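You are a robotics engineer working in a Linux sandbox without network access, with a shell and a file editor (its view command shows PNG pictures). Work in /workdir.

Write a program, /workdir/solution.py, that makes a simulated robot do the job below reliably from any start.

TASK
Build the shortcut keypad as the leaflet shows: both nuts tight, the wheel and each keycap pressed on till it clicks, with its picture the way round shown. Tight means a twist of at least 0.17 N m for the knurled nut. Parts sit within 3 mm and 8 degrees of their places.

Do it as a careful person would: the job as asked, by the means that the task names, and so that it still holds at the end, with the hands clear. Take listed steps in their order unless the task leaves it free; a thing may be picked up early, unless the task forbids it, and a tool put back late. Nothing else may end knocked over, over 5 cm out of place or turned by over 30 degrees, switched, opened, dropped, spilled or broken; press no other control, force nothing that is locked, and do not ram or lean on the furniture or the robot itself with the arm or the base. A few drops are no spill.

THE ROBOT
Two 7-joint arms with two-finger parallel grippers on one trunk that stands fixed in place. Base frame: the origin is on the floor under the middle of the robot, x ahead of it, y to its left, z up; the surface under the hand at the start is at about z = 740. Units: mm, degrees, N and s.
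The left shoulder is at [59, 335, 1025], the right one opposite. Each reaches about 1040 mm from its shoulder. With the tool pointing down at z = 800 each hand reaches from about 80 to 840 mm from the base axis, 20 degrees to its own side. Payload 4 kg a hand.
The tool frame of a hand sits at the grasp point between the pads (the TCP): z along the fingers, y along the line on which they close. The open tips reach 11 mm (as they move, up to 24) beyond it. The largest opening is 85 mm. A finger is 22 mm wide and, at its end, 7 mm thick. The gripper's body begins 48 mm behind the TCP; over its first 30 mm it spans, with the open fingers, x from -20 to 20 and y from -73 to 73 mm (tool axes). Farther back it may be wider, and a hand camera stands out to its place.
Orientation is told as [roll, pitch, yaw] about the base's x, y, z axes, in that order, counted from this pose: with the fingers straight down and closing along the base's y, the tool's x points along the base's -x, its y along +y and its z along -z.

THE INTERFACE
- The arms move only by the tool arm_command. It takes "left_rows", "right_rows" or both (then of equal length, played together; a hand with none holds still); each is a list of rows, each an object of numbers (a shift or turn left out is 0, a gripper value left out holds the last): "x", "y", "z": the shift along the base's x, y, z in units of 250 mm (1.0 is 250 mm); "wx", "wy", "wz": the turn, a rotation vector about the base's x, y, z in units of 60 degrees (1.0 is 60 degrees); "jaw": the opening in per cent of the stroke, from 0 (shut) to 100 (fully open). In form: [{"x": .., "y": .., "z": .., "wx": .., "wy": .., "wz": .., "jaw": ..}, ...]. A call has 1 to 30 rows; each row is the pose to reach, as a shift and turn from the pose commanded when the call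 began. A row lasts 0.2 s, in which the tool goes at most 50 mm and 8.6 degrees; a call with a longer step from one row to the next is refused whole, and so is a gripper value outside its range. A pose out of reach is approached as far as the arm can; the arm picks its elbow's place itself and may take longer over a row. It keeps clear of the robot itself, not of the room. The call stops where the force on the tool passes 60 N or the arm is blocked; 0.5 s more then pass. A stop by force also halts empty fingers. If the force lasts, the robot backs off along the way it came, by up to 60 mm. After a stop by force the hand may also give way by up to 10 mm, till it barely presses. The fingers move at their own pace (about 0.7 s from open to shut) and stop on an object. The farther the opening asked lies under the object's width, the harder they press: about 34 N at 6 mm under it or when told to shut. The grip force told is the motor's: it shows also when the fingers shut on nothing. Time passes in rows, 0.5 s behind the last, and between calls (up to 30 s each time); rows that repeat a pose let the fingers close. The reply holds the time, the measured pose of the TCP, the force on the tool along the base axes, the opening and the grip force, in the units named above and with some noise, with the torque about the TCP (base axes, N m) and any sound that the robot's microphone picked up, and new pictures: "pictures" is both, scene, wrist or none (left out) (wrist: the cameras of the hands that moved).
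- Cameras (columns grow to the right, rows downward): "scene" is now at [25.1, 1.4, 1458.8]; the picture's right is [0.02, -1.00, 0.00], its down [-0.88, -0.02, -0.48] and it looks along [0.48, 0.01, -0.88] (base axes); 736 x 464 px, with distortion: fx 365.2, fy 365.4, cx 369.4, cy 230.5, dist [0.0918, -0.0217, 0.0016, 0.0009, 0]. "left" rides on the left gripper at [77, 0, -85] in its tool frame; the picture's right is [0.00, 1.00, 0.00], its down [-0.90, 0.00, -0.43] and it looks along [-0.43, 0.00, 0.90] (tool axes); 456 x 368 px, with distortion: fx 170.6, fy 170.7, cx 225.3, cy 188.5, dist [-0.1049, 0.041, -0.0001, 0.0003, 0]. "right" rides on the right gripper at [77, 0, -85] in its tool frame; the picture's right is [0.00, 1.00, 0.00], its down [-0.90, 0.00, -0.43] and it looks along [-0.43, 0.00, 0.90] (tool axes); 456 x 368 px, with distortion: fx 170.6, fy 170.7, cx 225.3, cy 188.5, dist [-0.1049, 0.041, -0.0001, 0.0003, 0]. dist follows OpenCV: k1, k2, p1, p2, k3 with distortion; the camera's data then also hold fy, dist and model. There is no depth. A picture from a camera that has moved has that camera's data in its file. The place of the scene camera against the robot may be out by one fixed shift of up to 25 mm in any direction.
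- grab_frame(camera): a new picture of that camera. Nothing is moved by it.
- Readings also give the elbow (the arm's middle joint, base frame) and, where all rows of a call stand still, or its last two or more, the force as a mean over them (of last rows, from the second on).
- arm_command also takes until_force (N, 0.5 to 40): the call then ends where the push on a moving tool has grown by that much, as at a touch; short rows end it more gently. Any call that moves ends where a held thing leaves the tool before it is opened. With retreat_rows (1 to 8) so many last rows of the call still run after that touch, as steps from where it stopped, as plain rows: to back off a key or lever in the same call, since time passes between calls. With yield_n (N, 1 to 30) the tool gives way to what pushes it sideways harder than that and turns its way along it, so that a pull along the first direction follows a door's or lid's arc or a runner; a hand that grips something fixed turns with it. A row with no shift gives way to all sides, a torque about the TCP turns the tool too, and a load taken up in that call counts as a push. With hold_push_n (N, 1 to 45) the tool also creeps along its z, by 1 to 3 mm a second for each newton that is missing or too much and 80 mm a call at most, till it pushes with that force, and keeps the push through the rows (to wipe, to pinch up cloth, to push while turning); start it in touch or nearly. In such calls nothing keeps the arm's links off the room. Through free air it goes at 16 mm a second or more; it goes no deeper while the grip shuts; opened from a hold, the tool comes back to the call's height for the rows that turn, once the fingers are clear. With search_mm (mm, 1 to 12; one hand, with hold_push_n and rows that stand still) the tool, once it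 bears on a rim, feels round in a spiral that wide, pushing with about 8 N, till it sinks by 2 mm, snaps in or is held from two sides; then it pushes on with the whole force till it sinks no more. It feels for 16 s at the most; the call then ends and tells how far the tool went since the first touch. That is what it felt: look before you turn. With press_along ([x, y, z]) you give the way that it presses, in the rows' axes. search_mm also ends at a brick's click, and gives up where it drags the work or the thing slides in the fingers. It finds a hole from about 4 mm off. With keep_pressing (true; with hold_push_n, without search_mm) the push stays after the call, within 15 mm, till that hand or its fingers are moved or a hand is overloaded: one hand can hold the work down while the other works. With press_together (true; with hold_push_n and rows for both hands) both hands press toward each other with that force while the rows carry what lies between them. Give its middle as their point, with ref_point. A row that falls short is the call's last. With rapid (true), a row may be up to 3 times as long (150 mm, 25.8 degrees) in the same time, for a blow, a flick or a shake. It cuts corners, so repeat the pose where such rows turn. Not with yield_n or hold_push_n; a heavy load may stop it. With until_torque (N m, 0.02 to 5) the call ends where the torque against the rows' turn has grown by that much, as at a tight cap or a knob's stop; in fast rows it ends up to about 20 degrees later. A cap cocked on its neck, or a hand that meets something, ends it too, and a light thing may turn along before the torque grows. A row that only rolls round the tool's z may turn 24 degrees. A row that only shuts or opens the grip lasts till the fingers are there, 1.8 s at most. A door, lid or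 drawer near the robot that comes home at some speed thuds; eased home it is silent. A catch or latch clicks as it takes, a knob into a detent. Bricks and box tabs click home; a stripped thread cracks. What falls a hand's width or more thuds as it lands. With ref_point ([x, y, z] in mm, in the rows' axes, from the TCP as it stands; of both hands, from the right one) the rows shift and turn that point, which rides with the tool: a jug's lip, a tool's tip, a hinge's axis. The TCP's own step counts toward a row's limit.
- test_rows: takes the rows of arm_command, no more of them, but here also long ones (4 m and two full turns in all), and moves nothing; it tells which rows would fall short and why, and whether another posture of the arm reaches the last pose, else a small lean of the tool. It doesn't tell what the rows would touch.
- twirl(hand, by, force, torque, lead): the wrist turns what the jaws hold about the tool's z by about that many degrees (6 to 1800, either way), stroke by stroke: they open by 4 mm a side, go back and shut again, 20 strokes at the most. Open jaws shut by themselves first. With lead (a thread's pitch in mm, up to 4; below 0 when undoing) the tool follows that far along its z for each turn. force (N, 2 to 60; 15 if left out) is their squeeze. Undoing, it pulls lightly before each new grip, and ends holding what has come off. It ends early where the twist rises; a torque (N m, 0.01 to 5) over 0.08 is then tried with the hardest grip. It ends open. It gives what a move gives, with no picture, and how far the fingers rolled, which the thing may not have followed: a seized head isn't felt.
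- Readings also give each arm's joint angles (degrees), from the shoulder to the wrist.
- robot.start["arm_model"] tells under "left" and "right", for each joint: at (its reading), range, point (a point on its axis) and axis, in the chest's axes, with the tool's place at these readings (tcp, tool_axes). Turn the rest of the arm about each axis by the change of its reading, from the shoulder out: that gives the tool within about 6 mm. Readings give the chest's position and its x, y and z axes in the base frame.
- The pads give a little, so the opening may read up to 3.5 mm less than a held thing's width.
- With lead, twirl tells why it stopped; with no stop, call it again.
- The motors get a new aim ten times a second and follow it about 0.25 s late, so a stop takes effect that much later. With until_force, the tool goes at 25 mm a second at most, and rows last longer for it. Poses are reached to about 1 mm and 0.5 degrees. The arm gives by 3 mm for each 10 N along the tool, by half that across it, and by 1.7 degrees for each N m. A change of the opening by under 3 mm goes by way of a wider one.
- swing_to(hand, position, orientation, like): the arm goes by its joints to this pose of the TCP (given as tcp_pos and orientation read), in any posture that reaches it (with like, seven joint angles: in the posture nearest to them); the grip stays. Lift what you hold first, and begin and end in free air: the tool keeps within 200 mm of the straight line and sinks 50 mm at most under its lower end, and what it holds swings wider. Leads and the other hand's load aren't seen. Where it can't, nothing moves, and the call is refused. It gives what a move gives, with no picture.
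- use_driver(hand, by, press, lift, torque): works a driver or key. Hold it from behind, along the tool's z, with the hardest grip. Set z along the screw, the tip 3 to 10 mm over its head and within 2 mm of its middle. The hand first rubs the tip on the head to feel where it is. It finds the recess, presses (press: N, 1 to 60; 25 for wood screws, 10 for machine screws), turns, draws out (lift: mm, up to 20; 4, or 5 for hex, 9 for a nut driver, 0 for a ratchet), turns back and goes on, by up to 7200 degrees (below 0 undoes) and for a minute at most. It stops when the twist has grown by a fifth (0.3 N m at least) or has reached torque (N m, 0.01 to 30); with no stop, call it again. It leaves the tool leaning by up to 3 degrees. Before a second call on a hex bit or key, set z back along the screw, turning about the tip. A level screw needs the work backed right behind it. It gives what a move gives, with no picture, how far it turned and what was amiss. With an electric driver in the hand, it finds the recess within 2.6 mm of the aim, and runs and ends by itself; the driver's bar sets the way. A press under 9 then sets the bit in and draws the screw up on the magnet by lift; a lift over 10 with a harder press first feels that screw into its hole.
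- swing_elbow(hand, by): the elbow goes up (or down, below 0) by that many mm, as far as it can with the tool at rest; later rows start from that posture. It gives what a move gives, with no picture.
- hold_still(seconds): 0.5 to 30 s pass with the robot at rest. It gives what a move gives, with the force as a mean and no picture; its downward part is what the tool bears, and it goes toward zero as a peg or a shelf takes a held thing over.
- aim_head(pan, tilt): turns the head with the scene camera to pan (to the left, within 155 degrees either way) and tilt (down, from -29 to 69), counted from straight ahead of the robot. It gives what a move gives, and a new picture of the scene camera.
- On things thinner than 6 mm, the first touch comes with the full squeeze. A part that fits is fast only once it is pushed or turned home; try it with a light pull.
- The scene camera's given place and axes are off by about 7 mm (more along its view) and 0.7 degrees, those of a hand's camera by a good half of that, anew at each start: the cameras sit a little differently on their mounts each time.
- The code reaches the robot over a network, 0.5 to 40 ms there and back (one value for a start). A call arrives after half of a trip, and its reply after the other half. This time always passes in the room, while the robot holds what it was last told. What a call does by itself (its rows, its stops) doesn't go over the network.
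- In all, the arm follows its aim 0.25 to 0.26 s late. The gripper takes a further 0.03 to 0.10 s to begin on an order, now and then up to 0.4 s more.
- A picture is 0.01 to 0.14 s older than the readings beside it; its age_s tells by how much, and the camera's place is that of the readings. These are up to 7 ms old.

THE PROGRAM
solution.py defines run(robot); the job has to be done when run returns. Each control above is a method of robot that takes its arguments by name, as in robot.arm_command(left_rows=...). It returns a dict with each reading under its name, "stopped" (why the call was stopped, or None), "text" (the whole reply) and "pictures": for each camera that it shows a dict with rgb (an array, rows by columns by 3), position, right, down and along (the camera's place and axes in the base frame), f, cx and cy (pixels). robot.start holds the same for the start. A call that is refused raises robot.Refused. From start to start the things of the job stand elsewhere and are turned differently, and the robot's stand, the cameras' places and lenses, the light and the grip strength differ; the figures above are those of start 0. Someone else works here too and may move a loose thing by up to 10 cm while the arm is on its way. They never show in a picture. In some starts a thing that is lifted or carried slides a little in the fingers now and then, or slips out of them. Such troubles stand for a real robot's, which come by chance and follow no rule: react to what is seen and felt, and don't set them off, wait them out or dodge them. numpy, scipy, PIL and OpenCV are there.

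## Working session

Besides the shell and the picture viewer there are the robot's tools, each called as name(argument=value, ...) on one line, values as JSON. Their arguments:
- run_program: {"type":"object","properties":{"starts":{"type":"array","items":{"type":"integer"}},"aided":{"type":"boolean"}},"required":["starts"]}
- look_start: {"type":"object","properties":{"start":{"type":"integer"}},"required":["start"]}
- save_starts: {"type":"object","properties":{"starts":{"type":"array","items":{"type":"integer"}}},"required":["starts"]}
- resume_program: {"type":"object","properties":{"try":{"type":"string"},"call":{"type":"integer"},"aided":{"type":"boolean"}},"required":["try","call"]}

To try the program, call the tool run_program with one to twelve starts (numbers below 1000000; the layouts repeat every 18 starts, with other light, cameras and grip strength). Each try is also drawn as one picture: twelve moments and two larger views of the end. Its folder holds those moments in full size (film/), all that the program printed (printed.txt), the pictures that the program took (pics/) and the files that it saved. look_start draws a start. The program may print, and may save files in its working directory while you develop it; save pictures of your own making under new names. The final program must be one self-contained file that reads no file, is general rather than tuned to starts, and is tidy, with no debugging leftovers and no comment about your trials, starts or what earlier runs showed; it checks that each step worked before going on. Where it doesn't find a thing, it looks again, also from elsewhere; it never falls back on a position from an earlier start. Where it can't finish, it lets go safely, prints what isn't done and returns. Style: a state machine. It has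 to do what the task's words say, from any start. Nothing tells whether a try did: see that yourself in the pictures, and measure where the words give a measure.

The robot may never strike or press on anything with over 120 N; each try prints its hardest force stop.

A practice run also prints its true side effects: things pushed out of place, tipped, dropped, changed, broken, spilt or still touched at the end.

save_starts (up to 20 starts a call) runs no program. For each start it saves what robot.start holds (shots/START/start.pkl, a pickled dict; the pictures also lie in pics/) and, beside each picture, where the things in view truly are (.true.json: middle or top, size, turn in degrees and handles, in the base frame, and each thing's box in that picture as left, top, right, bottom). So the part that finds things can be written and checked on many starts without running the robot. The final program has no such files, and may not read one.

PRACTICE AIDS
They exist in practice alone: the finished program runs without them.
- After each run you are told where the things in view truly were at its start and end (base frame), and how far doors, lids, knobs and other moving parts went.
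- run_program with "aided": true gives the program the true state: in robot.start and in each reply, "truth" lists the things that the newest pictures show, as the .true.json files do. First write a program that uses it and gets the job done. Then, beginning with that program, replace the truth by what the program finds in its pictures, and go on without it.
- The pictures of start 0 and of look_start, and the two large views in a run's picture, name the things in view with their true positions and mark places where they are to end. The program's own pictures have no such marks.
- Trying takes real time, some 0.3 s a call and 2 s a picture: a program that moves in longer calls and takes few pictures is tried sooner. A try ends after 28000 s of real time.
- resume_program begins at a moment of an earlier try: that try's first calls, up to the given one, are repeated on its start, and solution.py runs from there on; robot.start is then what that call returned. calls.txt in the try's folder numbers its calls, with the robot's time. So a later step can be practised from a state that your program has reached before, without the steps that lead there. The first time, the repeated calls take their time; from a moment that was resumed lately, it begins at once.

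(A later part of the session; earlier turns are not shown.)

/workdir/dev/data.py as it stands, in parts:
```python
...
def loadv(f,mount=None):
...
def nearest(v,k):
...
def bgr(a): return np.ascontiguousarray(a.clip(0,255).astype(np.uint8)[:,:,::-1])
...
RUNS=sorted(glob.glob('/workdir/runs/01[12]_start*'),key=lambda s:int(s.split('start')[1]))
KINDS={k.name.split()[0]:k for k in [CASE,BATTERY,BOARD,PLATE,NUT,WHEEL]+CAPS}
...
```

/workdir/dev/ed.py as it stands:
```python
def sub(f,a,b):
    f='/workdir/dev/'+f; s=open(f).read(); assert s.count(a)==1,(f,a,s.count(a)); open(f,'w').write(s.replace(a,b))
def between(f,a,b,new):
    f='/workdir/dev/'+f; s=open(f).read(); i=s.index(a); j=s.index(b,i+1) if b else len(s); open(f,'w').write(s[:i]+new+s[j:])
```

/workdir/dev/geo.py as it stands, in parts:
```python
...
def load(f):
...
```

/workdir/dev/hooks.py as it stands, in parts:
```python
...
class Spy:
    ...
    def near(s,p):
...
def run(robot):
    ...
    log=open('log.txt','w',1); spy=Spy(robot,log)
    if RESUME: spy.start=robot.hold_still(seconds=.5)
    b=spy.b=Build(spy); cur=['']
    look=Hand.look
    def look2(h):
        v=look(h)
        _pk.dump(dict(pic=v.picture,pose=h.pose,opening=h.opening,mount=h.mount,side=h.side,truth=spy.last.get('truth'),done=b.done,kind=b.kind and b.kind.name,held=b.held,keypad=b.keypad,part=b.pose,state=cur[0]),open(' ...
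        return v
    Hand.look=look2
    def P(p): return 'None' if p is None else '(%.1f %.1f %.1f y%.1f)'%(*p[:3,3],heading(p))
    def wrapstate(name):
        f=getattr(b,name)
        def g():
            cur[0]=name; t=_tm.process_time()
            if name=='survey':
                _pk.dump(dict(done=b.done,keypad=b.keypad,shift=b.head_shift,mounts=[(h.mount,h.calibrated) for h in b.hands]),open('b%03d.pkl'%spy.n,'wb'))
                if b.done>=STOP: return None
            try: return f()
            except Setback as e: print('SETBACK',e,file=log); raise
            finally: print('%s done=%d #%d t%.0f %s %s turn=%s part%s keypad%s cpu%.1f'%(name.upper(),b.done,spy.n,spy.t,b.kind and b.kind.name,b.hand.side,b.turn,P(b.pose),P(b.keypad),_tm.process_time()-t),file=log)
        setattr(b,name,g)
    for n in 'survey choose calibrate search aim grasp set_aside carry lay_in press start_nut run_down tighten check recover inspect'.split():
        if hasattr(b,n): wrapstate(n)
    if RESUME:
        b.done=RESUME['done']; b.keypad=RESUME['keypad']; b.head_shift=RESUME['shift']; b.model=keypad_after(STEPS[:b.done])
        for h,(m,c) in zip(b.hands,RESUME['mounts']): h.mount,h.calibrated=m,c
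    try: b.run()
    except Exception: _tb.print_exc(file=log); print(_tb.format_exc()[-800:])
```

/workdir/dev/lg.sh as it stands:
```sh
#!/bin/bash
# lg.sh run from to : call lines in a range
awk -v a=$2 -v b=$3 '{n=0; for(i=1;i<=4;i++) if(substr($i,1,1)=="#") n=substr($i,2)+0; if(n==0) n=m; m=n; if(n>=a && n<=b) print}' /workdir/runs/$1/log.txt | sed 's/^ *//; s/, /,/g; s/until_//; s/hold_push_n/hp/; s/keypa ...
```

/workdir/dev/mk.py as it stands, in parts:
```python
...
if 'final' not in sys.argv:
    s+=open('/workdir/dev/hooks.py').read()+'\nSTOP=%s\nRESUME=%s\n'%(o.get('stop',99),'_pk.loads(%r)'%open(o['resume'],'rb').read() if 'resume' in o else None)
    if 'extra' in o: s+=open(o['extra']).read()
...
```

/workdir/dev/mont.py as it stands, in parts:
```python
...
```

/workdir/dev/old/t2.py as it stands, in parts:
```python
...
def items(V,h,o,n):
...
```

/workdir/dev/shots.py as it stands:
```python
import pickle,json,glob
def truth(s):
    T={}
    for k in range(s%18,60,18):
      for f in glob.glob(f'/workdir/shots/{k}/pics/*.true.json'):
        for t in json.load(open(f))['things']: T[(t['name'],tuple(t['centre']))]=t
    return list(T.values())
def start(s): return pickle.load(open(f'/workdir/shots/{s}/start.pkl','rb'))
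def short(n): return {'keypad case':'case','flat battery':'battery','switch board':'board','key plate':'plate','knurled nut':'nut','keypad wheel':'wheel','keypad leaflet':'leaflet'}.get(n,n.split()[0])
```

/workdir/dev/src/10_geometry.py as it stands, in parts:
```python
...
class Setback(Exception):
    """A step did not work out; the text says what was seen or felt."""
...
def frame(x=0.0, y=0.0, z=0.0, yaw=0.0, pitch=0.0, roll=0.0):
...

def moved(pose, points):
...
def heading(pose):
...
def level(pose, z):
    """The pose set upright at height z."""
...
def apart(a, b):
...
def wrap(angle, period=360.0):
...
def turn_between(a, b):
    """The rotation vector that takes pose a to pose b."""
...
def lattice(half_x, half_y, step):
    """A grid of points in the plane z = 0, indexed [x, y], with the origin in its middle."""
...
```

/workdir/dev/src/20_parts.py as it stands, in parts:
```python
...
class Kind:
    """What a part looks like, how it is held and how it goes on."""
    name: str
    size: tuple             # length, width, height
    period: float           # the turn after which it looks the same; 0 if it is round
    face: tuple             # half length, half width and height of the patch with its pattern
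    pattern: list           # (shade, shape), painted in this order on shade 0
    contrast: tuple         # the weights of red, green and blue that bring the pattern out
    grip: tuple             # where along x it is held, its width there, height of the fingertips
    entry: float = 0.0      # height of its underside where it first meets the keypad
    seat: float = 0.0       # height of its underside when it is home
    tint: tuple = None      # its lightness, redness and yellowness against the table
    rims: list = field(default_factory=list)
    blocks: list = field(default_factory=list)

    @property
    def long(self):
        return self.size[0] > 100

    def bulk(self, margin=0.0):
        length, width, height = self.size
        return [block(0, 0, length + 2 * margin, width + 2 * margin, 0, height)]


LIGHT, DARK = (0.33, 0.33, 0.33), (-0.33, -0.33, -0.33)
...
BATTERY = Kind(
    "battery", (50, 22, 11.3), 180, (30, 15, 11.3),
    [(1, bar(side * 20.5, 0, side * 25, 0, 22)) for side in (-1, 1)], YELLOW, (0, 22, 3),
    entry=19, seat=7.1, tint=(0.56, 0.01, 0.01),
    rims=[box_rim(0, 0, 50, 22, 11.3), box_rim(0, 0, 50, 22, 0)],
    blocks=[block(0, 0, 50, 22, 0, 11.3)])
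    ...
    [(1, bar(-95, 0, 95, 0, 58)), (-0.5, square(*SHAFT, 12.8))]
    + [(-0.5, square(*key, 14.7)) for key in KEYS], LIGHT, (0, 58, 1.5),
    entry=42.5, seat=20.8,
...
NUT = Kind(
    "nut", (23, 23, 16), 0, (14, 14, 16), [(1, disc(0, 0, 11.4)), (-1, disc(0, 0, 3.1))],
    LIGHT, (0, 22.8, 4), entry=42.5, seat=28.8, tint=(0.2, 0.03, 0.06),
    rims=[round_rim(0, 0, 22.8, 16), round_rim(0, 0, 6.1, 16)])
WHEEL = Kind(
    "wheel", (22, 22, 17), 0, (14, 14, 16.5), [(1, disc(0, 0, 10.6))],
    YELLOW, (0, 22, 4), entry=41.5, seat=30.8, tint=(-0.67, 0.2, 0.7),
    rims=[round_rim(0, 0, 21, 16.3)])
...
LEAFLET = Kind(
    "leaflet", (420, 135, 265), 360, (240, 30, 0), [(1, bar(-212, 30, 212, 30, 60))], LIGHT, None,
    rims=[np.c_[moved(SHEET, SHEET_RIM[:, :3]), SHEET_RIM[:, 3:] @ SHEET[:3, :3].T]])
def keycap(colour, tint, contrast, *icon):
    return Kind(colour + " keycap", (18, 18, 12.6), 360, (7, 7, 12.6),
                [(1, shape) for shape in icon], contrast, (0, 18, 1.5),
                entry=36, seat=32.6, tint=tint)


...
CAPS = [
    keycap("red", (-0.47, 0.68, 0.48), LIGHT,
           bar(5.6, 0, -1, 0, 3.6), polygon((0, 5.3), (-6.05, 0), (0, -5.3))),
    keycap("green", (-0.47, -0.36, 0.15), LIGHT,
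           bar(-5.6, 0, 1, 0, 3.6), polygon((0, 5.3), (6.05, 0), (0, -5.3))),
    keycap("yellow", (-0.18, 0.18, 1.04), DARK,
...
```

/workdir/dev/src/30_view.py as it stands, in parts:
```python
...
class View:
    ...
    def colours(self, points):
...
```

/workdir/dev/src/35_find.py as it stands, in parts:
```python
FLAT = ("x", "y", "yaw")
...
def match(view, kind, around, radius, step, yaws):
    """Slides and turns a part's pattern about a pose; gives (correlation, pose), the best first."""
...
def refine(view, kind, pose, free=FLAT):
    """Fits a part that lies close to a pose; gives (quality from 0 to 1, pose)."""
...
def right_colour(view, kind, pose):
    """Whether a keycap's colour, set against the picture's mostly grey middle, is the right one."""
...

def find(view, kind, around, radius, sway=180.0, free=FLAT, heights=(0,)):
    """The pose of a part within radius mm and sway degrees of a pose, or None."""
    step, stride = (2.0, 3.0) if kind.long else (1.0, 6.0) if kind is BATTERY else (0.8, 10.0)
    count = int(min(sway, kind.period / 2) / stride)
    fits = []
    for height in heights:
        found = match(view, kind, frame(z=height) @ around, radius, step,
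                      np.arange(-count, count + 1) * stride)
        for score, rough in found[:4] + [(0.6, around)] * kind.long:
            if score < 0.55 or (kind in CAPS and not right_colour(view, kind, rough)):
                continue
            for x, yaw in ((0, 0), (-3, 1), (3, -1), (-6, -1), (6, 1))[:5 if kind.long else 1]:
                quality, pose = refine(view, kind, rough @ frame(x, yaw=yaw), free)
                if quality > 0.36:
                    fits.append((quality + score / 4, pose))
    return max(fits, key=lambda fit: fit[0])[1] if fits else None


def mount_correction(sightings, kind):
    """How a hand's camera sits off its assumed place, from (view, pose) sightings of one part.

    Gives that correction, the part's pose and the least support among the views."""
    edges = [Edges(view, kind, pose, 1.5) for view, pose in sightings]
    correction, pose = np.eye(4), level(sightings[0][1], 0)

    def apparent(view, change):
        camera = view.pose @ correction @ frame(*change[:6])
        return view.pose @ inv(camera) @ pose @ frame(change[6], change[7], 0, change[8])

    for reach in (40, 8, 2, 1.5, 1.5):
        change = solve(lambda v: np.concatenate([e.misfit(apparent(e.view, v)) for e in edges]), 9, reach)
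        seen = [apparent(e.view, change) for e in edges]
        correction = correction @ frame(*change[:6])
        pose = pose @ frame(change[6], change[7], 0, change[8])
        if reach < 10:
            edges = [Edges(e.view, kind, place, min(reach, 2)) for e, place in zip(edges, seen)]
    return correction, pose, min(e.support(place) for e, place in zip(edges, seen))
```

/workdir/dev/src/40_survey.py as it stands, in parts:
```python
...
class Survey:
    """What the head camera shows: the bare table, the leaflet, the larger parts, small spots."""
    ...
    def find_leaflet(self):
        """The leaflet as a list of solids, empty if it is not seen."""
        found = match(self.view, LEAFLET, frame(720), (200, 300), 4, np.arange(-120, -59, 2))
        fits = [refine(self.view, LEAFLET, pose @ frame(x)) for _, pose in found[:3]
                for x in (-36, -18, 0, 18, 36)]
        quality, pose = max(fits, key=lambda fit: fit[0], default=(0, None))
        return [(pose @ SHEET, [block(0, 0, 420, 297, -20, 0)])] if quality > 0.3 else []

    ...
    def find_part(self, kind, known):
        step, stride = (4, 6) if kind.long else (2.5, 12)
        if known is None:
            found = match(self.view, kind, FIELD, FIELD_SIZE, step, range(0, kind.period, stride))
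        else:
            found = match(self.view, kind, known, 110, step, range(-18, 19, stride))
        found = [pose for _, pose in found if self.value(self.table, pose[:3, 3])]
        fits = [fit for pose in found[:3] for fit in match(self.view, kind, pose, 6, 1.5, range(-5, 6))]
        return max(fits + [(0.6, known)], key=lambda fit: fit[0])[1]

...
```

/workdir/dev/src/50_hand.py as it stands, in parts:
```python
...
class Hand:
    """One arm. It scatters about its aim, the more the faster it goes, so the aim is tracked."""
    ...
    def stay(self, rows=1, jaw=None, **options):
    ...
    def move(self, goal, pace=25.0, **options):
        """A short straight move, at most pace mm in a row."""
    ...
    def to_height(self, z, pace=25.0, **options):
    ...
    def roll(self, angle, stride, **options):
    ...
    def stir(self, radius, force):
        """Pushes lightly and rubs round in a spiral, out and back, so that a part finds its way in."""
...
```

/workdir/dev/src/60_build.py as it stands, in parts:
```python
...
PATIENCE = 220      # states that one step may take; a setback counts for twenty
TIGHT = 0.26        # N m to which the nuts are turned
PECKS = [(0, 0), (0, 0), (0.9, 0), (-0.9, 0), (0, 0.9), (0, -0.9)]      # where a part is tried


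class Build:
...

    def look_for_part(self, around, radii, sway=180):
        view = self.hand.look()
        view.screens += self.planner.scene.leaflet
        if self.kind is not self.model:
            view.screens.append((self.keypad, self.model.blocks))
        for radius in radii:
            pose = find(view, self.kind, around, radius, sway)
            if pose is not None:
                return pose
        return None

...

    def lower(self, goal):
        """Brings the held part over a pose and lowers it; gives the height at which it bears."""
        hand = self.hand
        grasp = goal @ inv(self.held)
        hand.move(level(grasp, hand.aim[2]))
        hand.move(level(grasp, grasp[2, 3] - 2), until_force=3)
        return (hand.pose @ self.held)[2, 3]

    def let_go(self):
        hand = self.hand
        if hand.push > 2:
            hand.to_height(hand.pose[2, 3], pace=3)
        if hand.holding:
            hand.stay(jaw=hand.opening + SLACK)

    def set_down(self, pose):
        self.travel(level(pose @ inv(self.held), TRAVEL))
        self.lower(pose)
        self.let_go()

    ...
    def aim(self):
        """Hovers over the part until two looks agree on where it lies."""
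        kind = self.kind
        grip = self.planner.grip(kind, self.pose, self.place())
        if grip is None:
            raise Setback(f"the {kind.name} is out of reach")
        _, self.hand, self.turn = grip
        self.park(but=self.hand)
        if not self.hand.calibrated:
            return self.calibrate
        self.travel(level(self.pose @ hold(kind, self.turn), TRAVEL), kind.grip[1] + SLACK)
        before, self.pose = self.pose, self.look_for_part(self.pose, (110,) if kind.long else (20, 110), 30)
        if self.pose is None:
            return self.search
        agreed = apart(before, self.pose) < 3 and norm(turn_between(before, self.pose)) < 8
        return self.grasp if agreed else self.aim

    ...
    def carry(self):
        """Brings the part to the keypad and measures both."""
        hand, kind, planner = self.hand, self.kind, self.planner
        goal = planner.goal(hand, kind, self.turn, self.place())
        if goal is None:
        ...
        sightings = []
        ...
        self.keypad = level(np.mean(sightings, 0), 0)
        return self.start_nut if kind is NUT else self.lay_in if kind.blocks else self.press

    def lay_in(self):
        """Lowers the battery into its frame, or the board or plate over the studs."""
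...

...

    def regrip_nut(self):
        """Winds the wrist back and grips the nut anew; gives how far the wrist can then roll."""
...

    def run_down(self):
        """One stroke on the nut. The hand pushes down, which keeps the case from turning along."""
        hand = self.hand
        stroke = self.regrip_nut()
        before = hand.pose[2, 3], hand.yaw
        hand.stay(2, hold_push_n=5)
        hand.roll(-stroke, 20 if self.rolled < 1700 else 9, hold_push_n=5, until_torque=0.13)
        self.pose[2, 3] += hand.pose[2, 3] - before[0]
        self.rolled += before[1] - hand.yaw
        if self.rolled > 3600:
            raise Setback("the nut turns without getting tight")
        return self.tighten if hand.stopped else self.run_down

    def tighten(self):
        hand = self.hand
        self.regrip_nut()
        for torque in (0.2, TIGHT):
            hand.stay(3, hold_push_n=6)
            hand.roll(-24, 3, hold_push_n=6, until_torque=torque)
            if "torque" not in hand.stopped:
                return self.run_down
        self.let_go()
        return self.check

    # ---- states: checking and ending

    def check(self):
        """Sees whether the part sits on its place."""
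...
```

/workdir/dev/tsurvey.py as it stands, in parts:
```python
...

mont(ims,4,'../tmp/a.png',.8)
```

```bash
cd /workdir/dev; cat > tfalse.py <<'EOF'
from data import *
M=pickle.load(open('mounts.pkl','rb'))
F={};Tq={}
for r in RUNS:
    S=Survey(loadv(r+'/scene.pkl'),{})
    for f in sorted(glob.glob(r+'/v??_*.pkl')):
        if '_cal_' in f: continue
        v=loadv(f,M[r]); v.screens+=S.leaflet; around=level(v.q['pose']@frame(-45),0)
        for n,kind in KINDS.items():
            if kind.long: continue
            step,stride=(1.,6.) if kind is BATTERY else (.8,10.)
            c=int(kind.period/2/stride)
            for score,rough in match(v,kind,around,110,step,np.arange(-c,c+1)*stride)[:4]:
                if score<.55 or (kind in CAPS and not right_colour(v,kind,rough)): continue
                q,p=refine(v,kind,rough)
                m,tp=min(v.things,key=lambda t:apart(t[1],p))
                d=apart(p,around)
                if m==n and apart(tp,p)<5 and abs(wrap(heading(tp)-heading(p),kind.period or 1))<10: Tq.setdefault(n,[]).append((q,score,d))
                elif q>.3: F.setdefault(n,[]).append((round(q,2),round(score,2),m,int(apart(tp,p)),int(d)))
pickle.dump((F,Tq),open('/tmp/f.pkl','wb'))
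for n in Tq:
    a=np.array(Tq[n]); near=a[a[:,2]<50]; far=a[a[:,2]>=50]
    print(n,'near',len(near),near[:,:2].min(0),'far',len(far),np.percentile(far[:,0],[0,20,50]),np.percentile(far[:,1],[0,20,50]),'\n   false',len(F.get(n,[])),*['%.2f/%.2f %s %d d%d;'%x for x in sorted(F.get(n,[]))[::-1][:7]])
EOF
time python3 tfalse.py
```

```text
red near 16 [0.68 0.92] far 30 [0.49 0.74 0.76] [0.84 0.94 0.96] 
   false 0
battery near 14 [0.73 0.87] far 22 [0.6  0.65 0.71] [0.64 0.87 0.89] 
   false 12 0.39/0.57 wheel 24 d22; 0.34/0.62 battery 43 d65; 0.33/0.68 battery 43 d47; 0.33/0.65 battery 43 d57; 0.33/0.56 case 11 d103; 0.32/0.58 case 62 d86; 0.32/0.56 case 52 d98;
nut near 25 [0.81 0.88] far 45 [0.73 0.8  0.84] [0.8  0.85 0.89] 
   false 52 0.58/0.72 white 4 d51; 0.57/0.77 white 7 d84; 0.51/0.64 white 1 d5; 0.49/0.66 white 6 d44; 0.49/0.64 yellow 3 d124; 0.49/0.60 white 1 d7; 0.48/0.72 white 2 d3;
wheel near 15 [0.54 0.93] far 18 [0.58 0.68 0.74] [0.9  0.93 0.96] 
   false 212 0.65/0.84 yellow 10 d86; 0.64/0.73 red 13 d125; 0.60/0.86 orange 8 d87; 0.60/0.72 red 11 d103; 0.60/0.70 red 12 d127; 0.59/0.76 red 8 d68; 0.59/0.74 nut 0 d80;
orange near 16 [0.45 0.78] far 27 [0.61 0.7  0.72] [0.86 0.9  0.92] 
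   false 11 0.58/0.88 yellow 2 d110; 0.52/0.85 yellow 3 d102; 0.45/0.80 yellow 1 d63; 0.44/0.81 yellow 2 d98; 0.44/0.80 yellow 1 d66; 0.43/0.81 yellow 2 d139; 0.41/0.80 yellow 2 d81;
purple near 15 [0.71 0.94] far 21 [0.73 0.76 0.77] [0.94 0.96 0.97] 
   false 5 0.51/0.85 red 1 d81; 0.43/0.80 red 1 d94; 0.34/0.77 case 73 d103; 0.31/0.72 case 78 d115; 0.30/0.75 blue 86 d85;
yellow near 14 [0.7  0.91] far 30 [0.6  0.73 0.75] [0.88 0.94 0.95] 
   false 13 0.52/0.85 yellow 1 d97; 0.40/0.78 orange 10 d13; 0.40/0.78 orange 2 d46; 0.39/0.78 orange 11 d8; 0.38/0.78 wheel 11 d14; 0.38/0.78 orange 1 d4; 0.36/0.78 orange 13 d91;
blue near 15 [0.63 0.85] far 25 [0.45 0.7  0.74] [0.59 0.9  0.94] 
   false 0
green near 17 [0.74 0.95] far 21 [0.53 0.75 0.77] [0.85 0.96 0.96] 
   false 32 0.53/0.85 board 51 d110; 0.51/0.85 board 52 d115; 0.48/0.83 board 15 d98; 0.47/0.83 battery 38 d33; 0.46/0.82 board 80 d36; 0.45/0.82 nut 72 d89; 0.45/0.82 board 75 d107;
black near 15 [0.67 0.88] far 21 [0.64 0.72 0.74] [0.91 0.93 0.94] 
   false 52 0.45/0.83 wheel 57 d57; 0.42/0.81 white 5 d56; 0.40/0.80 board 52 d106; 0.40/0.79 white 6 d3; 0.40/0.79 white 5 d74; 0.39/0.80 white 5 d5; 0.39/0.79 white 5 d96;
white near 13 [0.76 0.95] far 26 [0.72 0.74 0.76] [0.93 0.96 0.97] 
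   false 200 0.78/0.98 white 6 d46; 0.54/0.87 plate 53 d105; 0.54/0.84 yellow 0 d79; 0.52/0.85 yellow 1 d101; 0.51/0.86 nut 1 d69; 0.51/0.82 yellow 0 d61; 0.50/0.85 board 79 d80;
real	3m11.375s
user	3m10.550s
sys	0m0.764s
```

```bash
cd /workdir/dev; cat > t.py <<'EOF'
from data import *
M=pickle.load(open('mounts.pkl','rb'))
ims=[]
for n in ('orange','yellow','blue','black','wheel','nut'):
  row=[]
  for r in RUNS:
    for f in sorted(glob.glob(r+'/v??_%s*.pkl'%n))[:1]:
        v=loadv(f,M[r]); p=nearest(v,n); kind=KINDS[n]
        p=find(v,kind,p,10); q=refine(v,kind,p)[0] if p is not None else 0
        if p is None: p=nearest(v,n)
        im=bgr(v.colours(moved(p@frame(z=kind.face[2]),lattice(16,16,.25)))); cv2.putText(im,'%.2f'%q,(2,12),0,.45,(0,255,0)); row.append(im)
  ims.append(np.hstack(row+[row[0]*0]*(14-len(row))))
cv2.imwrite('../tmp/a.png',np.vstack(ims))
EOF
python3 t.py
```

```text
(no output)
```

View /workdir/tmp/a.png

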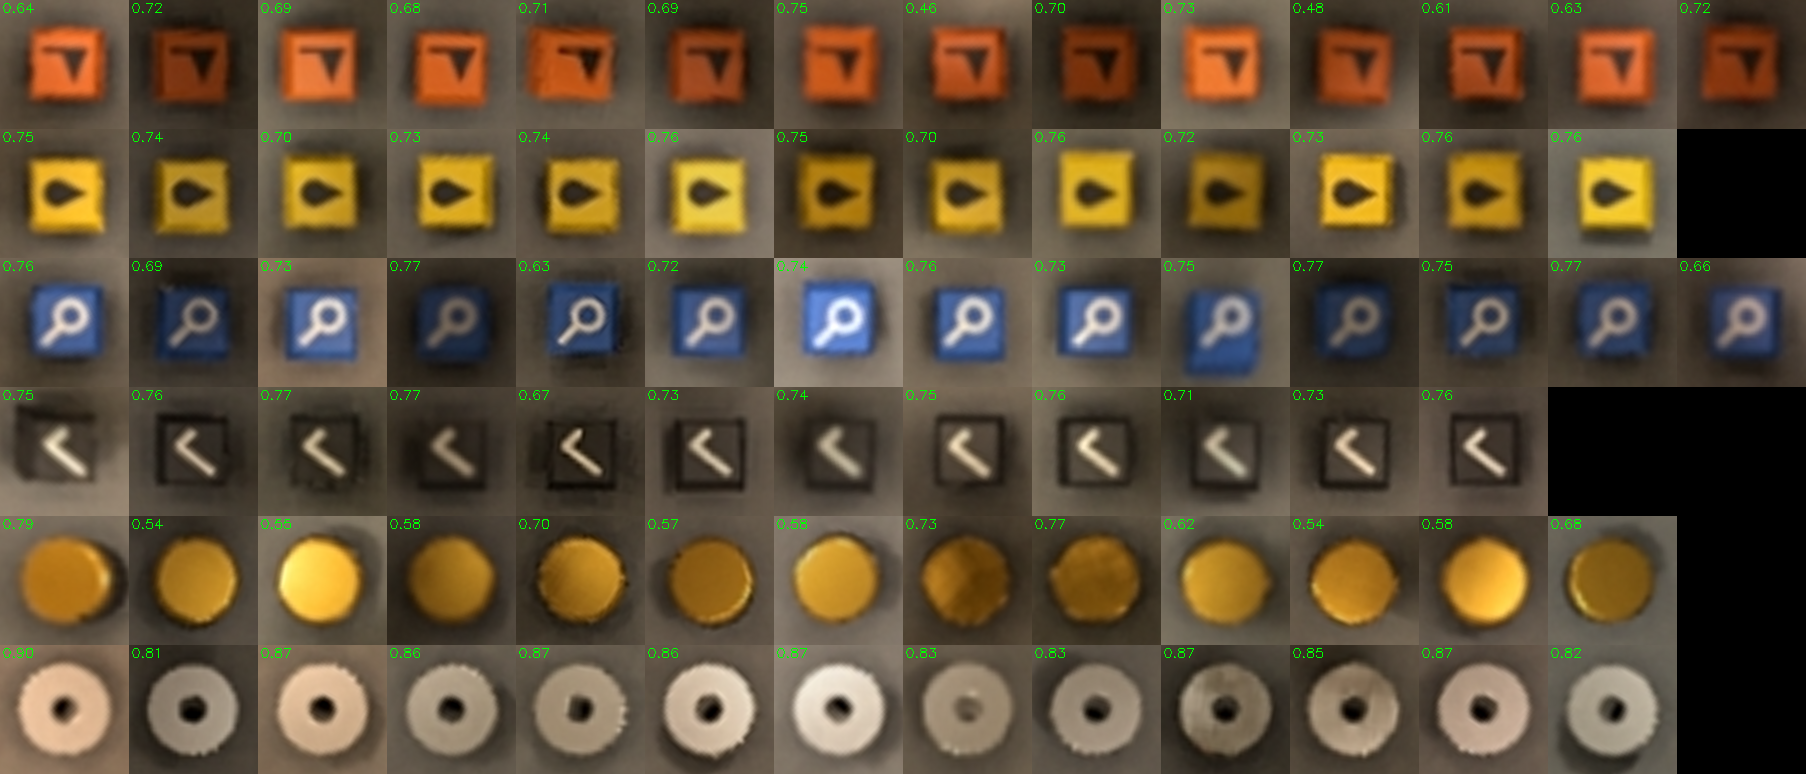

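```bash
cd /workdir/dev; python3 - <<'EOF'
from ed import *
sub('src/20_parts.py','''    return Kind(colour + " keycap", (18, 18, 12.6), 360, (7, 7, 12.6),
                [(1, shape) for shape in icon], contrast, (0, 18, 1.5),
                entry=36, seat=32.6, tint=tint)''','''    half = 7 if contrast is LIGHT else 6.3
    return Kind(colour + " keycap", (18, 18, 12.6), 360, (half, half, 12.6),
                [(1, shape) for shape in icon], contrast, (0, 18, 2),
                entry=36, seat=32.6, tint=tint, least=0.5)''')
sub('src/20_parts.py','''    rims: list =''','''    least: float = 0.4      # the least quality of a fit that counts as a find
    rims: list =''')
sub('src/20_parts.py','''entry=19, seat=7.1, tint=(0.56, 0.01, 0.01),''','''entry=10, seat=7.2, tint=(0.56, 0.01, 0.01), least=0.5,''')
sub('src/20_parts.py','''(0, 22.8, 4), entry=42.5, seat=28.8, tint=(0.2, 0.03, 0.06),''','''(0, 22.8, 4.5), entry=42.5, seat=28.8, tint=(0.2, 0.03, 0.06), least=0.62,''')
sub('src/20_parts.py','''(0, 58, 1.5)''','''(0, 58, 2)''')
between('src/35_find.py','def find(','def mount_correction','''def find(view, kind, around, radius, sway=180.0, free=FLAT, heights=(0,)):
    """The pose of a part within radius mm and sway degrees of a pose, or None."""
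    for quality, pose in sorted(fits(view, kind, around, radius, sway, free, heights), key=lambda fit: -fit[0]):
        rivals = [cap for cap in CAPS if cap is not kind and (kind in CAPS or kind is NUT)]
        below = [pose @ frame(z=kind.face[2] - cap.face[2]) for cap in rivals]
        if all(other < quality for cap, spot in zip(rivals, below) for other, _ in fits(view, cap, spot, 4)):
            return pose
    return None


''')
sub('src/35_find.py','def find(','''def fits(view, kind, around, radius, sway=180.0, free=FLAT, heights=(0,)):
    """(quality, pose) of all that passes for a part within radius mm and sway degrees of a pose."""
    step, stride = (2.0, 3.0) if kind.long else (1.0, 6.0) if kind is BATTERY else (0.8, 10.0)
    count = int(min(sway, kind.period / 2) / stride)
    for height in heights:
        found = match(view, kind, frame(z=height) @ around, radius, step,
                      np.arange(-count, count + 1) * stride)
        for score, rough in found[:4] + [(0.6, around)] * kind.long:
            if score < 0.55 or (kind in CAPS and not right_colour(view, kind, rough)):
                continue
            for x, yaw in ((0, 0), (-3, 1), (3, -1), (-6, -1), (6, 1))[:5 if kind.long else 1]:
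                quality, pose = refine(view, kind, rough @ frame(x, yaw=yaw), free)
                if quality > kind.least:
                    yield quality + score / 4, pose


def find(''')
sub('src/40_survey.py','''        fits = [refine(self.view, LEAFLET, pose @ frame(x)) for _, pose in found[:3]
                for x in (-36, -18, 0, 18, 36)]
        quality, pose = max(fits,''','''        refined = [refine(self.view, LEAFLET, pose @ frame(x)) for _, pose in found[:3]
                   for x in (-36, -18, 0, 18, 36)]
        quality, pose = max(refined,''')
sub('src/40_survey.py','''        fits = [fit for pose''','''        refined = [fit for pose''')
sub('src/40_survey.py','''max(fits + ''','''max(refined + ''')
B='src/60_build.py'
sub(B,'''PECKS = [(0, 0), (0, 0), (0.9, 0), (-0.9, 0), (0, 0.9), (0, -0.9)]      # where a part is tried
''','')
sub(B,'TIGHT = 0.26        # N m to which the nuts are turned','TIGHT = 0.2         # N m that a nut has to bear; it is then nipped up a little more')
sub(B,'''(110,) if kind.long else (20, 110), 30)''','''(110,) if kind.long else (20, 110))''')
sub(B,'''around, radii, sway=180):''','''around, radii):''')
sub(B,'''around, radius, sway)''','''around, radius)''')
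between(B,'''    def lower(self''','''    def let_go''','''    def lower(self, pose, height, pace=25, force=3):
        """Lowers the held part over a pose until it bears; gives the height that it has reached."""
        hand = self.hand
        goal = level(pose, height) @ inv(self.held)
        if norm(goal[:2, 3] - hand.aim[:2]) > 1.5 or norm(turn_between(hand.pose, goal)) > 1.5:
            hand.move(level(goal, hand.aim[2]))
        hand.move(goal, pace, until_force=force)
        return self.height()

    def height(self):
        return (self.hand.pose @ self.held)[2, 3]

''')
sub(B,'''        self.lower(pose)
''','''        self.lower(pose, 4)
        self.lower(pose, -3, pace=1.5)
''')
sub(B,'''        return self.start_nut if kind is NUT else self.lay_in if kind.blocks else self.press
''','''        return self.insert
''')
between(B,'''    def lay_in''','''    def regrip_nut''','''    def insert(self):
        """Feels the part into its frame, over its studs or onto its stem."""
        hand, kind = self.hand, self.kind
        place = self.place() @ frame(yaw=self.yaw)
        self.lower(place, kind.entry + 4)
        if self.lower(place, kind.entry - 3, pace=1, force=2) > kind.entry - 1.3 and kind is not WHEEL:
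            hand.stir(1.8, 1.5)
            if self.height() > kind.entry - 1.3:
                self.patience -= 10
                hand.to_height(hand.aim[2] + 6, pace=3)
                return self.carry
        return self.start_nut if kind is NUT else self.lay_down if kind.blocks else self.press

    def lay_down(self):
        """Lets the battery, the board or the plate down onto its seat."""
        hand, kind = self.hand, self.kind
        hand.to_height(kind.seat - 2 - self.held[2, 3], pace=3, until_force=3)
        if self.height() > kind.seat + 1.3:
            self.patience -= 10
            hand.to_height(kind.entry + 6 - self.held[2, 3], pace=4)
            return self.carry
        self.let_go()
        self.keypad = self.keypad @ frame(yaw=self.yaw)
        return self.check

    def press(self):
        """Presses a keycap or the wheel on until it clicks."""
        for force in (14, 18, 22):
            self.hand.stay(8, hold_push_n=force)
            if self.hand.clicked:
                self.let_go()
                return self.check
        raise Setback(f"the {self.kind.name} does not click")

    def start_nut(self):
        """Pushes the nut down to where the thread begins."""
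        self.hand.stay(8, hold_push_n=4)
        self.pose, self.rolled = self.hand.pose @ self.held, 0.0
        return self.run_down

''')
between(B,'''    def run_down''','''    # ---- states: checking''','''    def run_down(self):
        """One stroke on the nut. The hand pushes down, which keeps the case from turning along."""
        hand = self.hand
        stroke = self.regrip_nut()
        before = hand.pose[2, 3], hand.yaw
        hand.stay(2, hold_push_n=5)
        hand.roll(-stroke, 9, hold_push_n=5, until_torque=0.13)
        self.pose[2, 3] = max(self.pose[2, 3] + hand.pose[2, 3] - before[0], NUT.seat)
        self.rolled += before[1] - hand.yaw
        if self.rolled > 3600:
            raise Setback("the nut turns without getting tight")
        return self.tighten if hand.stopped else self.run_down

    def tighten(self):
        hand = self.hand
        self.regrip_nut()
        hand.stay(3, hold_push_n=5)
        hand.roll(-24, 3, hold_push_n=5, until_torque=TIGHT + max(hand.twist, 0))
        if "torque" not in hand.stopped:
            self.patience -= 10
            return self.run_down
        hand.stay(3, hold_push_n=5)
        hand.roll(-9, 3, hold_push_n=5, until_torque=1.3 * TIGHT)
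        self.let_go()
        return self.check

''')
sub('hooks.py','carry lay_in press','carry insert lay_down press')
sub('hooks.py','''    Hand.look=look2
''','''    Hand.look=look2
    play=Hand.play; ml=open('miss.txt','w',1)
    def play2(h,steps,*a,**k):
        want=h.aim+np.array(steps)[-1,:3]; play(h,steps,*a,**k)
        st=norm(np.diff(np.array(steps)[:,:3],axis=0,prepend=0),axis=1)[-1]
        print(spy.n,h.sign,'%.2f'%st,int('until_force' in k),int(bool(h.stopped) or 'hold_push_n' in k),*(h.pose[:3,3]-want).round(2),*h.pose[:3,3],round(h.yaw,1),file=ml)
    Hand.play=play2
''')
EOF
python3 mk.py
```

```text
(no output)
```

run_program(starts=[0,1], aided=true)

```text
start 0: the program ran to its end; ended at 922 s after 557 calls; force stops 0; side effects: none; picture: runs/024_start0/film.png
truly, at the start (base frame, mm): keypad case middle [500.0, -83.0, 761.0], turned -4.0 degrees; flat battery middle [496.0, 166.0, 746.0], turned 110.0 degrees; switch board middle [566.0, 137.0, 751.0], turned -89.0 degrees; key plate middle [669.0, 203.0, 744.0], turned 92.0 degrees; knurled nut middle [474.0, 60.0, 748.0], turned -157.0 degrees; knurled nut middle [508.0, -169.0, 748.0], turned -50.0 degrees; red keycap middle [606.0, -236.0, 746.0], turned 51.0 degrees; green keycap middle [359.0, -98.0, 746.0], turned -152.0 degrees; yellow keycap middle [351.0, -209.0, 746.0], turned -79.0 degrees; blue keycap middle [651.0, 5.0, 746.0], turned -149.0 degrees; white keycap middle [423.0, 63.0, 746.0], turned 81.0 degrees; black keycap middle [543.0, -9.0, 746.0], turned -55.0 degrees; orange keycap middle [432.0, -239.0, 746.0], turned 169.0 degrees; purple keycap middle [396.0, -298.0, 746.0], turned -163.0 degrees; keypad wheel middle [369.0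, 81.0, 748.0], turned 106.0 degrees; keypad leaflet middle [841.0, -25.0, 873.0], turned -89.0 degrees
truly, at the end (base frame, mm): keypad case middle [500.0, -87.0, 761.0], turned -5.0 degrees; switch board middle [500.0, -87.0, 770.0], turned 175.0 degrees; key plate middle [500.0, -87.0, 765.0], turned 175.0 degrees; knurled nut middle [582.0, -93.0, 777.0], turned -35.0 degrees; knurled nut middle [417.0, -80.0, 777.0], turned 166.0 degrees; red keycap middle [548.0, -108.0, 779.0], turned 175.0 degrees; green keycap middle [526.0, -106.0, 779.0], turned 175.0 degrees; yellow keycap middle [510.0, -191.0, 746.0], turned 113.0 degrees; blue keycap middle [480.0, -102.0, 779.0], turned 176.0 degrees; white keycap middle [551.0, -74.0, 779.0], turned 176.0 degrees; black keycap middle [528.0, -72.0, 779.0], turned 176.0 degrees; orange keycap middle [505.0, -70.0, 779.0], turned 175.0 degrees; purple keycap middle [482.0, -68.0, 779.0], turned 175.0 degrees; keypad wheel middle [451.0, -83.0, 779.0], turned -110.0 degrees; putty eraser middle [498.0, -610.0, 749.0], turned -98.0 degrees; pastels middle [598.0, -600.0, 750.0], turned -84.0 degrees
setback: the fingers met something on their way to the purple keycap
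the keypad is built

start 1: the program ran to its end; ended at 879 s after 544 calls; force stops 0; side effects: none; picture: runs/024_start1/film.png
truly, at the start (base frame, mm): keypad case middle [455.0, 17.0, 761.0], turned -170.0 degrees; flat battery middle [323.0, 148.0, 746.0], turned 70.0 degrees; switch board middle [394.0, 295.0, 751.0], turned 12.0 degrees; key plate middle [591.0, 214.0, 744.0], turned -98.0 degrees; knurled nut middle [320.0, -156.0, 748.0], turned -18.0 degrees; knurled nut middle [394.0, 171.0, 748.0], turned -19.0 degrees; red keycap middle [442.0, -95.0, 746.0], turned -136.0 degrees; green keycap middle [407.0, -311.0, 746.0], turned 44.0 degrees; yellow keycap middle [479.0, -152.0, 746.0], turned 127.0 degrees; blue keycap middle [438.0, -165.0, 746.0], turned 36.0 degrees; white keycap middle [360.0, -457.0, 746.0], turned -173.0 degrees; black keycap middle [631.0, -425.0, 746.0], turned -111.0 degrees; orange keycap middle [526.0, -128.0, 746.0], turned 45.0 degrees; purple keycap middle [649.0, -129.0, 746.0], turned 51.0 degrees; keypad wheel middle [630.0, -86.0, 748.0], turned 103.0 degrees; keypad leaflet middle [786.0, 86.0, 873.0], turned -93.0 degrees
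truly, at the end (base frame, mm): keypad case middle [456.0, 18.0, 761.0], turned -170.0 degrees; switch board middle [456.0, 18.0, 770.0], turned 10.0 degrees; key plate middle [456.0, 18.0, 765.0], turned 10.0 degrees; knurled nut middle [538.0, 32.0, 777.0], turned 2.0 degrees; knurled nut middle [374.0, 3.0, 777.0], turned -57.0 degrees; red keycap middle [403.0, 26.0, 779.0], turned 10.0 degrees; green keycap middle [426.0, 30.0, 779.0], turned 10.0 degrees; yellow keycap middle [449.0, 34.0, 779.0], turned 10.0 degrees; blue keycap middle [471.0, 38.0, 779.0], turned 10.0 degrees; white keycap middle [409.0, -7.0, 779.0], turned 10.0 degrees; black keycap middle [432.0, -3.0, 779.0], turned 10.0 degrees; orange keycap middle [455.0, 1.0, 779.0], turned 10.0 degrees; purple keycap middle [477.0, 5.0, 779.0], turned 10.0 degrees; keypad wheel middle [504.0, 27.0, 779.0], turned 113.0 degrees; putty eraser middle [448.0, -610.0, 749.0], turned -98.0 degrees; lid middle [700.0, 570.0, 908.0], turned -95.0 degrees
setback: the keypad is not where it was
the keypad is built
```

```bash
cd /workdir; grep -v '^    #' runs/024_start0/log.txt | grep -E 'yellow|SETB|purple' | cut -c1-90; grep -B3 -A2 SETB runs/024_start1/log.txt | cut -c1-170
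```

```text
CHOOSE done=9 #420 t734 yellow keycap right turn=0 partNone keypad(500.4 -85.4 0.0 y175.2)
SEARCH done=9 #423 t737 yellow keycap right turn=0 part(350.6 -209.1 0.0 y-80.0) keypad(50
AIM done=9 #426 t739 yellow keycap right turn=0 part(350.6 -208.9 0.0 y-80.0) keypad(500.4
GRASP done=9 #430 t745 yellow keycap right turn=0 part(350.6 -208.9 0.0 y-80.0) keypad(500
CARRY done=9 #433 t748 yellow keycap right turn=0 part(350.6 -208.9 0.0 y-80.0) keypad(500
INSERT done=9 #436 t754 yellow keycap right turn=0 part(350.6 -208.9 0.0 y-80.0) keypad(50
PRESS done=9 #439 t759 yellow keycap right turn=0 part(350.6 -208.9 0.0 y-80.0) keypad(500
CHECK done=10 #443 t762 yellow keycap right turn=0 part(350.6 -208.9 0.0 y-80.0) keypad(50
SURVEY done=10 #445 t768 yellow keycap right turn=0 part(350.6 -208.9 0.0 y-80.0) keypad(5
CHOOSE done=12 #495 t836 purple keycap left turn=180 partNone keypad(500.1 -86.8 0.0 y175.
SEARCH done=12 #498 t840 purple keycap right turn=180 part(395.4 -297.6 0.0 y-161.5) keypa
AIM done=12 #501 t844 purple keycap right turn=0 part(396.2 -297.4 0.0 y-163.0) keypad(500
SETBACK the fingers met something on their way to the purple keycap
GRASP done=12 #503 t848 purple keycap right turn=0 part(396.2 -297.4 0.0 y-163.0) keypad(5
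RECOVER done=12 #504 t848 purple keycap right turn=0 part(396.2 -297.4 0.0 y-163.0) keypad
SURVEY done=12 #507 t854 purple keycap right turn=0 part(396.2 -297.4 0.0 y-163.0) keypad(
CHOOSE done=12 #507 t854 purple keycap right turn=0 partNone keypad(500.1 -86.8 0.0 y175.0
SEARCH done=12 #510 t857 purple keycap right turn=0 part(395.3 -297.8 0.0 y-161.5) keypad(
AIM done=12 #513 t860 purple keycap right turn=0 part(396.4 -297.4 0.0 y-164.5) keypad(500
GRASP done=12 #517 t866 purple keycap right turn=0 part(396.4 -297.4 0.0 y-164.5) keypad(5
CARRY done=12 #520 t870 purple keycap right turn=0 part(396.4 -297.4 0.0 y-164.5) keypad(4
INSERT done=12 #523 t876 purple keycap right turn=0 part(396.4 -297.4 0.0 y-164.5) keypad(
PRESS done=12 #526 t880 purple keycap right turn=0 part(396.4 -297.4 0.0 y-164.5) keypad(4
CHECK done=13 #530 t882 purple keycap right turn=0 part(396.4 -297.4 0.0 y-164.5) keypad(4
SURVEY done=13 #532 t888 purple keycap right turn=0 part(396.4 -297.4 0.0 y-164.5) keypad(
CARRY done=0 #28 t49 battery left turn=0 part(323.1 147.6 0.0 y70.1) keypad(411.9 8.6 0.0 y10.2) cpu0.4
    #29 t50 l n2 -> 457.0 16.3 92.1 y10.5 w22.2 F[0.7, 0.3, -0.2] M[-0.05, 0.03, -0.02]   | battery [  0.   -0.3 -20.1] y11 tilt0 g32
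    #30 t51 l n1 -> 457.0 16.0 91.0 y10.4 w22.2 F[0.0, -0.2, -1.2] M[-0.01, -0.01, 0.0]   | battery [  0.   0. -20.] y11 tilt0 g31
SETBACK the keypad is not where it was
CARRY done=0 #31 t51 battery left turn=0 part(323.1 147.6 0.0 y70.1) keypad(411.9 8.6 0.0 y10.2) cpu0.2
    #32 t52 l n1 -> 457.1 16.0 91.1 y10.4 w22.2 F[0.8, 0.5, -0.5] M[0.04, -0.04, 0.04]   | battery [ -0.1   0.  -20.1] y11 tilt0 g32
```

```bash
cd /workdir; dev/lg.sh 024_start0 427 445 190;  dev/lg.sh 024_start0 502 503 190; grep -E "hp=1[48]|hold_push_n=(14|18|22)" -A2 runs/024_start0/log.txt | grep -v '^--' | cut -c1-120 | sed 's/, /,/g' | head -24; grep -E '^(SURVEY|CARRY|CHECK)' runs/024_start1/log.txt | head -8 | sed 's/part.*keypad/ /'
```

```text
#427 t740 r n1 -> 351.0 -209.7 80.3 y-80.0 w27.0 F[-0.3,-0.3,0.3] M[-0.01,0.0,0.03]   
#428 t743 r n3 force=4 -> 349.4 -210.3 25.8 y-80.0 w27.0 F[0.2,-0.1,0.0] M[-0.03,0.02,0.0]   
#429 t744 r n1 jaw=0 -> 349.3 -210.1 26.0 y-79.9 w17.8 F[-0.1,1.0,0.1] M[0.02,0.04,0.0]   | yellow [ -0.3   1.1 -20. ] y-80 tilt0 g34
#430 t745 r n3 -> 350.0 -210.3 91.3 y-79.9 w17.8 F[0.6,0.7,0.0] M[0.01,-0.02,0.01]   | yellow [  0.    1.3 -20.3] y-80 tilt0 g34
GRASP done=9 #430 t745 yellow keycap right turn=0 part(350.6 -208.9 0.0 y-80.0) 
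#431 t748 r n9 -> 457.0 -81.0 90.1 y175.2 w17.8 F[-0.7,-0.1,0.0] M[-0.01,0.01,0.02]   | yellow [  1.    0.  -20.1] y175 tilt0 g33
#432 t748 r n1 -> 457.2 -81.0 90.3 y175.2 w17.8 F[0.1,-0.4,-0.4] M[0.01,0.01,-0.02]   | yellow [  0.8   0.  -20.3] y175 tilt0 g34
CARRY done=9 #433 t748 yellow keycap right turn=0 part(350.6 -208.9 0.0 y-80.0) 
#434 t750 r n3 -> 503.0 -103.8 89.9 y175.2 w17.8 F[1.2,0.1,-0.1] M[0.01,0.02,0.0]   | yellow [  1.   -0.2 -19.9] y175 tilt0 g34
#435 t751 r n2 force=3 -> 502.8 -104.5 64.9 y175.2 w17.8 F[-0.7,0.2,0.6] M[0.05,0.03,-0.01]   | yellow [  1.2  -0.5 -19.9] y175 tilt1 g34
#436 t754 r n7 force=2 -> 501.9 -102.6 59.9 y175.2 w17.8 F[1.1,1.2,1.0] M[-0.01,-0.01,-0.01]  as was asked; the commanded pose now lies on  | yellow [  1.1  -0.4 -19.9] y175 tilt1 g34
INSERT done=9 #436 t754 yellow keycap right turn=0 part(350.6 -208.9 0.0 y-80.0) 
#437 t756 r n8 hp=14 -> 502.2 -102.2 58.6 y175.3 w17.8 F[-3.9,0.1,15.2] M[0.02,0.14,-0.01]  ['heard: snap'] | yellow [  0.8   0.2 -19.6] y175 tilt1 g34
#438 t758 r n3 -> 501.7 -103.4 59.8 y175.3 w17.8 F[-0.6,0.8,3.3] M[0.03,0.03,0.04]  ['heard: pop'] | yellow [  1.3  -0.6 -19.8] y175 tilt1 g34
#439 t759 r n1 jaw=27 -> 501.9 -103.8 59.8 y175.3 w27.1 F[0.5,-0.1,0.1] M[-0.03,0.01,-0.01]   
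PRESS done=9 #439 t759 yellow keycap right turn=0 part(350.6 -208.9 0.0 y-80.0) 
#440 t760 r n2 -> 502.4 -103.5 93.8 y175.2 w27.1 F[-0.8,-0.4,0.5] M[-0.01,0.01,0.02]   
#441 t762 r n3 jaw=70 -> 455.6 -83.8 92.3 y175.2 w70.7 F[0.1,-0.5,0.4] M[0.02,0.03,0.01]   
#442 t762 r n1 -> 455.6 -83.5 92.2 y175.2 w71.0 F[0.1,-0.1,-0.5] M[0.01,0.0,0.01]   
CHECK done=10 #443 t762 yellow keycap right turn=0 part(350.6 -208.9 0.0 y-80.0) 
#444 t767 r n16 -> 397.6 -422.5 279.8 y-79.8 w71.0 F[0.6,-0.5,0.3] M[0.06,0.08,-0.01]   
SURVEY done=10 #445 t768 yellow keycap right turn=0 part(350.6 -208.9 0.0 y-80.0) 
CHOOSE done=10 #445 t768 orange keycap right turn=0 partNone 
#502 t845 r n1 -> 395.1 -298.7 77.0 y-163.0 w26.8 F[0.2,-0.8,-0.8] M[0.0,-0.05,-0.01]   
#503 t848 r n3 force=4 -> 395.5 -297.6 23.6 y-163.0 w26.8 F[-0.4,-0.1,0.6] M[0.04,-0.01,0.01]  as was asked; the commanded pose now lies on  
SETBACK the fingers met something on their way to the purple keycap
GRASP done=12 #503 t848 purple keycap right turn=0 part(396.2 -297.4 0.0 y-163.0) 
    #336 t611 r n8 hold_push_n=14 -> 548.0 -103.2 57.7 y-3.9 w17.8 F[-2.8,-1.4,15.5] M[-0.04,0.11,-0.01]  ['heard: s
    #337 t612 r n3 -> 548.0 -103.3 57.8 y-3.9 w17.8 F[1.3,-0.1,1.4] M[0.04,0.0,-0.02]   | red [  1.    0.3 -18.8] y1
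    #338 t613 r n1 jaw=27 -> 547.1 -104.2 56.6 y-3.9 w27.3 F[1.0,0.5,-0.9] M[0.01,0.0,-0.04]   
    #361 t644 r n8 hold_push_n=14 -> 525.1 -101.9 57.8 y-4.1 w18.1 F[-3.6,-2.6,15.7] M[0.0,0.12,-0.02]  ['heard: sna
    #362 t645 r n3 -> 525.2 -101.9 57.9 y-4.1 w18.1 F[0.1,-0.3,-0.1] M[0.04,0.0,0.02]   | green [  0.8  -0.1 -18.9] 
    #363 t646 r n1 jaw=27 -> 525.1 -101.9 57.8 y-4.1 w27.1 F[0.0,0.4,0.4] M[0.01,-0.01,0.01]   
    #386 t680 l n8 hold_push_n=14 -> 552.3 -70.0 58.7 y176.4 w18.0 F[-3.3,3.5,13.1] M[0.05,0.15,-0.04]  ['heard: sna
    #387 t681 l n3 -> 552.3 -70.0 58.7 y176.5 w18.0 F[1.1,0.5,3.9] M[-0.03,0.06,-0.03]   | white [ -1.3   0.  -19.7]
    #388 t682 l n1 jaw=27 -> 552.1 -69.6 58.6 y176.4 w27.3 F[-1.1,0.4,0.3] M[0.01,-0.03,-0.02]   
    #412 t723 r n8 hold_push_n=14 -> 526.5 -69.8 60.3 y176.2 w18.1 F[-2.8,1.3,13.5] M[-0.06,0.04,-0.01]  ['heard: sn
    #413 t724 r n3 -> 526.5 -69.8 60.4 y176.2 w18.1 F[0.9,3.6,0.3] M[0.03,-0.04,-0.03]   | black [  2.5  -0.2 -21.4]
    #414 t725 r n1 jaw=27 -> 526.2 -70.4 60.5 y176.2 w26.9 F[-0.6,2.7,-0.5] M[0.01,0.01,-0.02]   
    #437 t756 r n8 hold_push_n=14 -> 502.2 -102.2 58.6 y175.3 w17.8 F[-3.9,0.1,15.2] M[0.02,0.14,-0.01]  ['heard: sn
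    #438 t758 r n3 -> 501.7 -103.4 59.8 y175.3 w17.8 F[-0.6,0.8,3.3] M[0.03,0.03,0.04]  ['heard: pop'] | yellow [  1
    #439 t759 r n1 jaw=27 -> 501.9 -103.8 59.8 y175.3 w27.1 F[0.5,-0.1,0.1] M[-0.03,0.01,-0.01]   
    #462 t790 r n8 hold_push_n=14 -> 504.9 -69.9 59.0 y-5.4 w17.8 F[-3.3,-2.7,13.1] M[-0.04,0.02,-0.02]  ['heard: sn
    #463 t791 r n3 -> 504.9 -70.0 59.0 y-5.4 w17.8 F[1.0,2.5,0.9] M[0.09,-0.04,-0.03]   | orange [  1.1   0.  -20. ]
    #464 t792 r n1 jaw=27 -> 503.9 -69.7 58.0 y-5.3 w27.0 F[0.2,1.8,0.5] M[0.02,0.02,0.03]   
    #487 t826 l n8 hold_push_n=14 -> 479.3 -101.6 56.6 y-5.0 w18.0 F[-3.9,4.0,12.7] M[0.12,0.09,0.04]  ['heard: snap
    #488 t827 l n3 -> 479.3 -101.5 56.6 y-5.0 w18.0 F[0.1,0.3,3.4] M[0.11,0.0,0.02]   | blue [  0.7  -0.5 -17.6] y17
    #489 t828 l n1 jaw=27 -> 479.0 -101.6 55.0 y-4.9 w27.3 F[0.8,-0.2,0.6] M[0.01,-0.05,-0.01]   
    #524 t878 r n8 hold_push_n=14 -> 483.1 -68.1 58.4 y174.9 w18.0 F[-1.8,-2.5,16.1] M[-0.12,0.04,-0.01]  ['heard: s
    #525 t879 r n3 -> 483.1 -68.0 58.4 y174.9 w18.0 F[2.6,-0.7,0.4] M[0.0,-0.04,-0.03]   | purple [ -1.1   0.  -19.4
    #526 t880 r n1 jaw=27 -> 482.0 -67.3 58.2 y174.9 w27.2 F[0.5,0.8,-0.7] M[-0.01,-0.01,0.01]   
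SURVEY done=0 #3 t6 None left turn=0  (453.5 24.3 0.0 y11.0) cpu1.5
SURVEY done=0 #17 t33 battery left turn=0  (453.5 24.3 0.0 y11.0) cpu1.3
SURVEY done=0 #18 t35 battery left turn=0  (453.5 24.3 0.0 y11.0) cpu1.4
CARRY done=0 #28 t49 battery left turn=0  (411.9 8.6 0.0 y10.2) cpu0.4
CARRY done=0 #31 t51 battery left turn=0  (411.9 8.6 0.0 y10.2) cpu0.2
SURVEY done=0 #39 t66 battery left turn=0  (455.5 14.9 0.0 y11.2) cpu1.4
CARRY done=0 #49 t79 battery left turn=0  (455.4 16.6 0.0 y10.1) cpu0.4
CHECK done=1 #58 t90 battery left turn=0  (455.1 16.5 0.0 y10.1) cpu0.4
```

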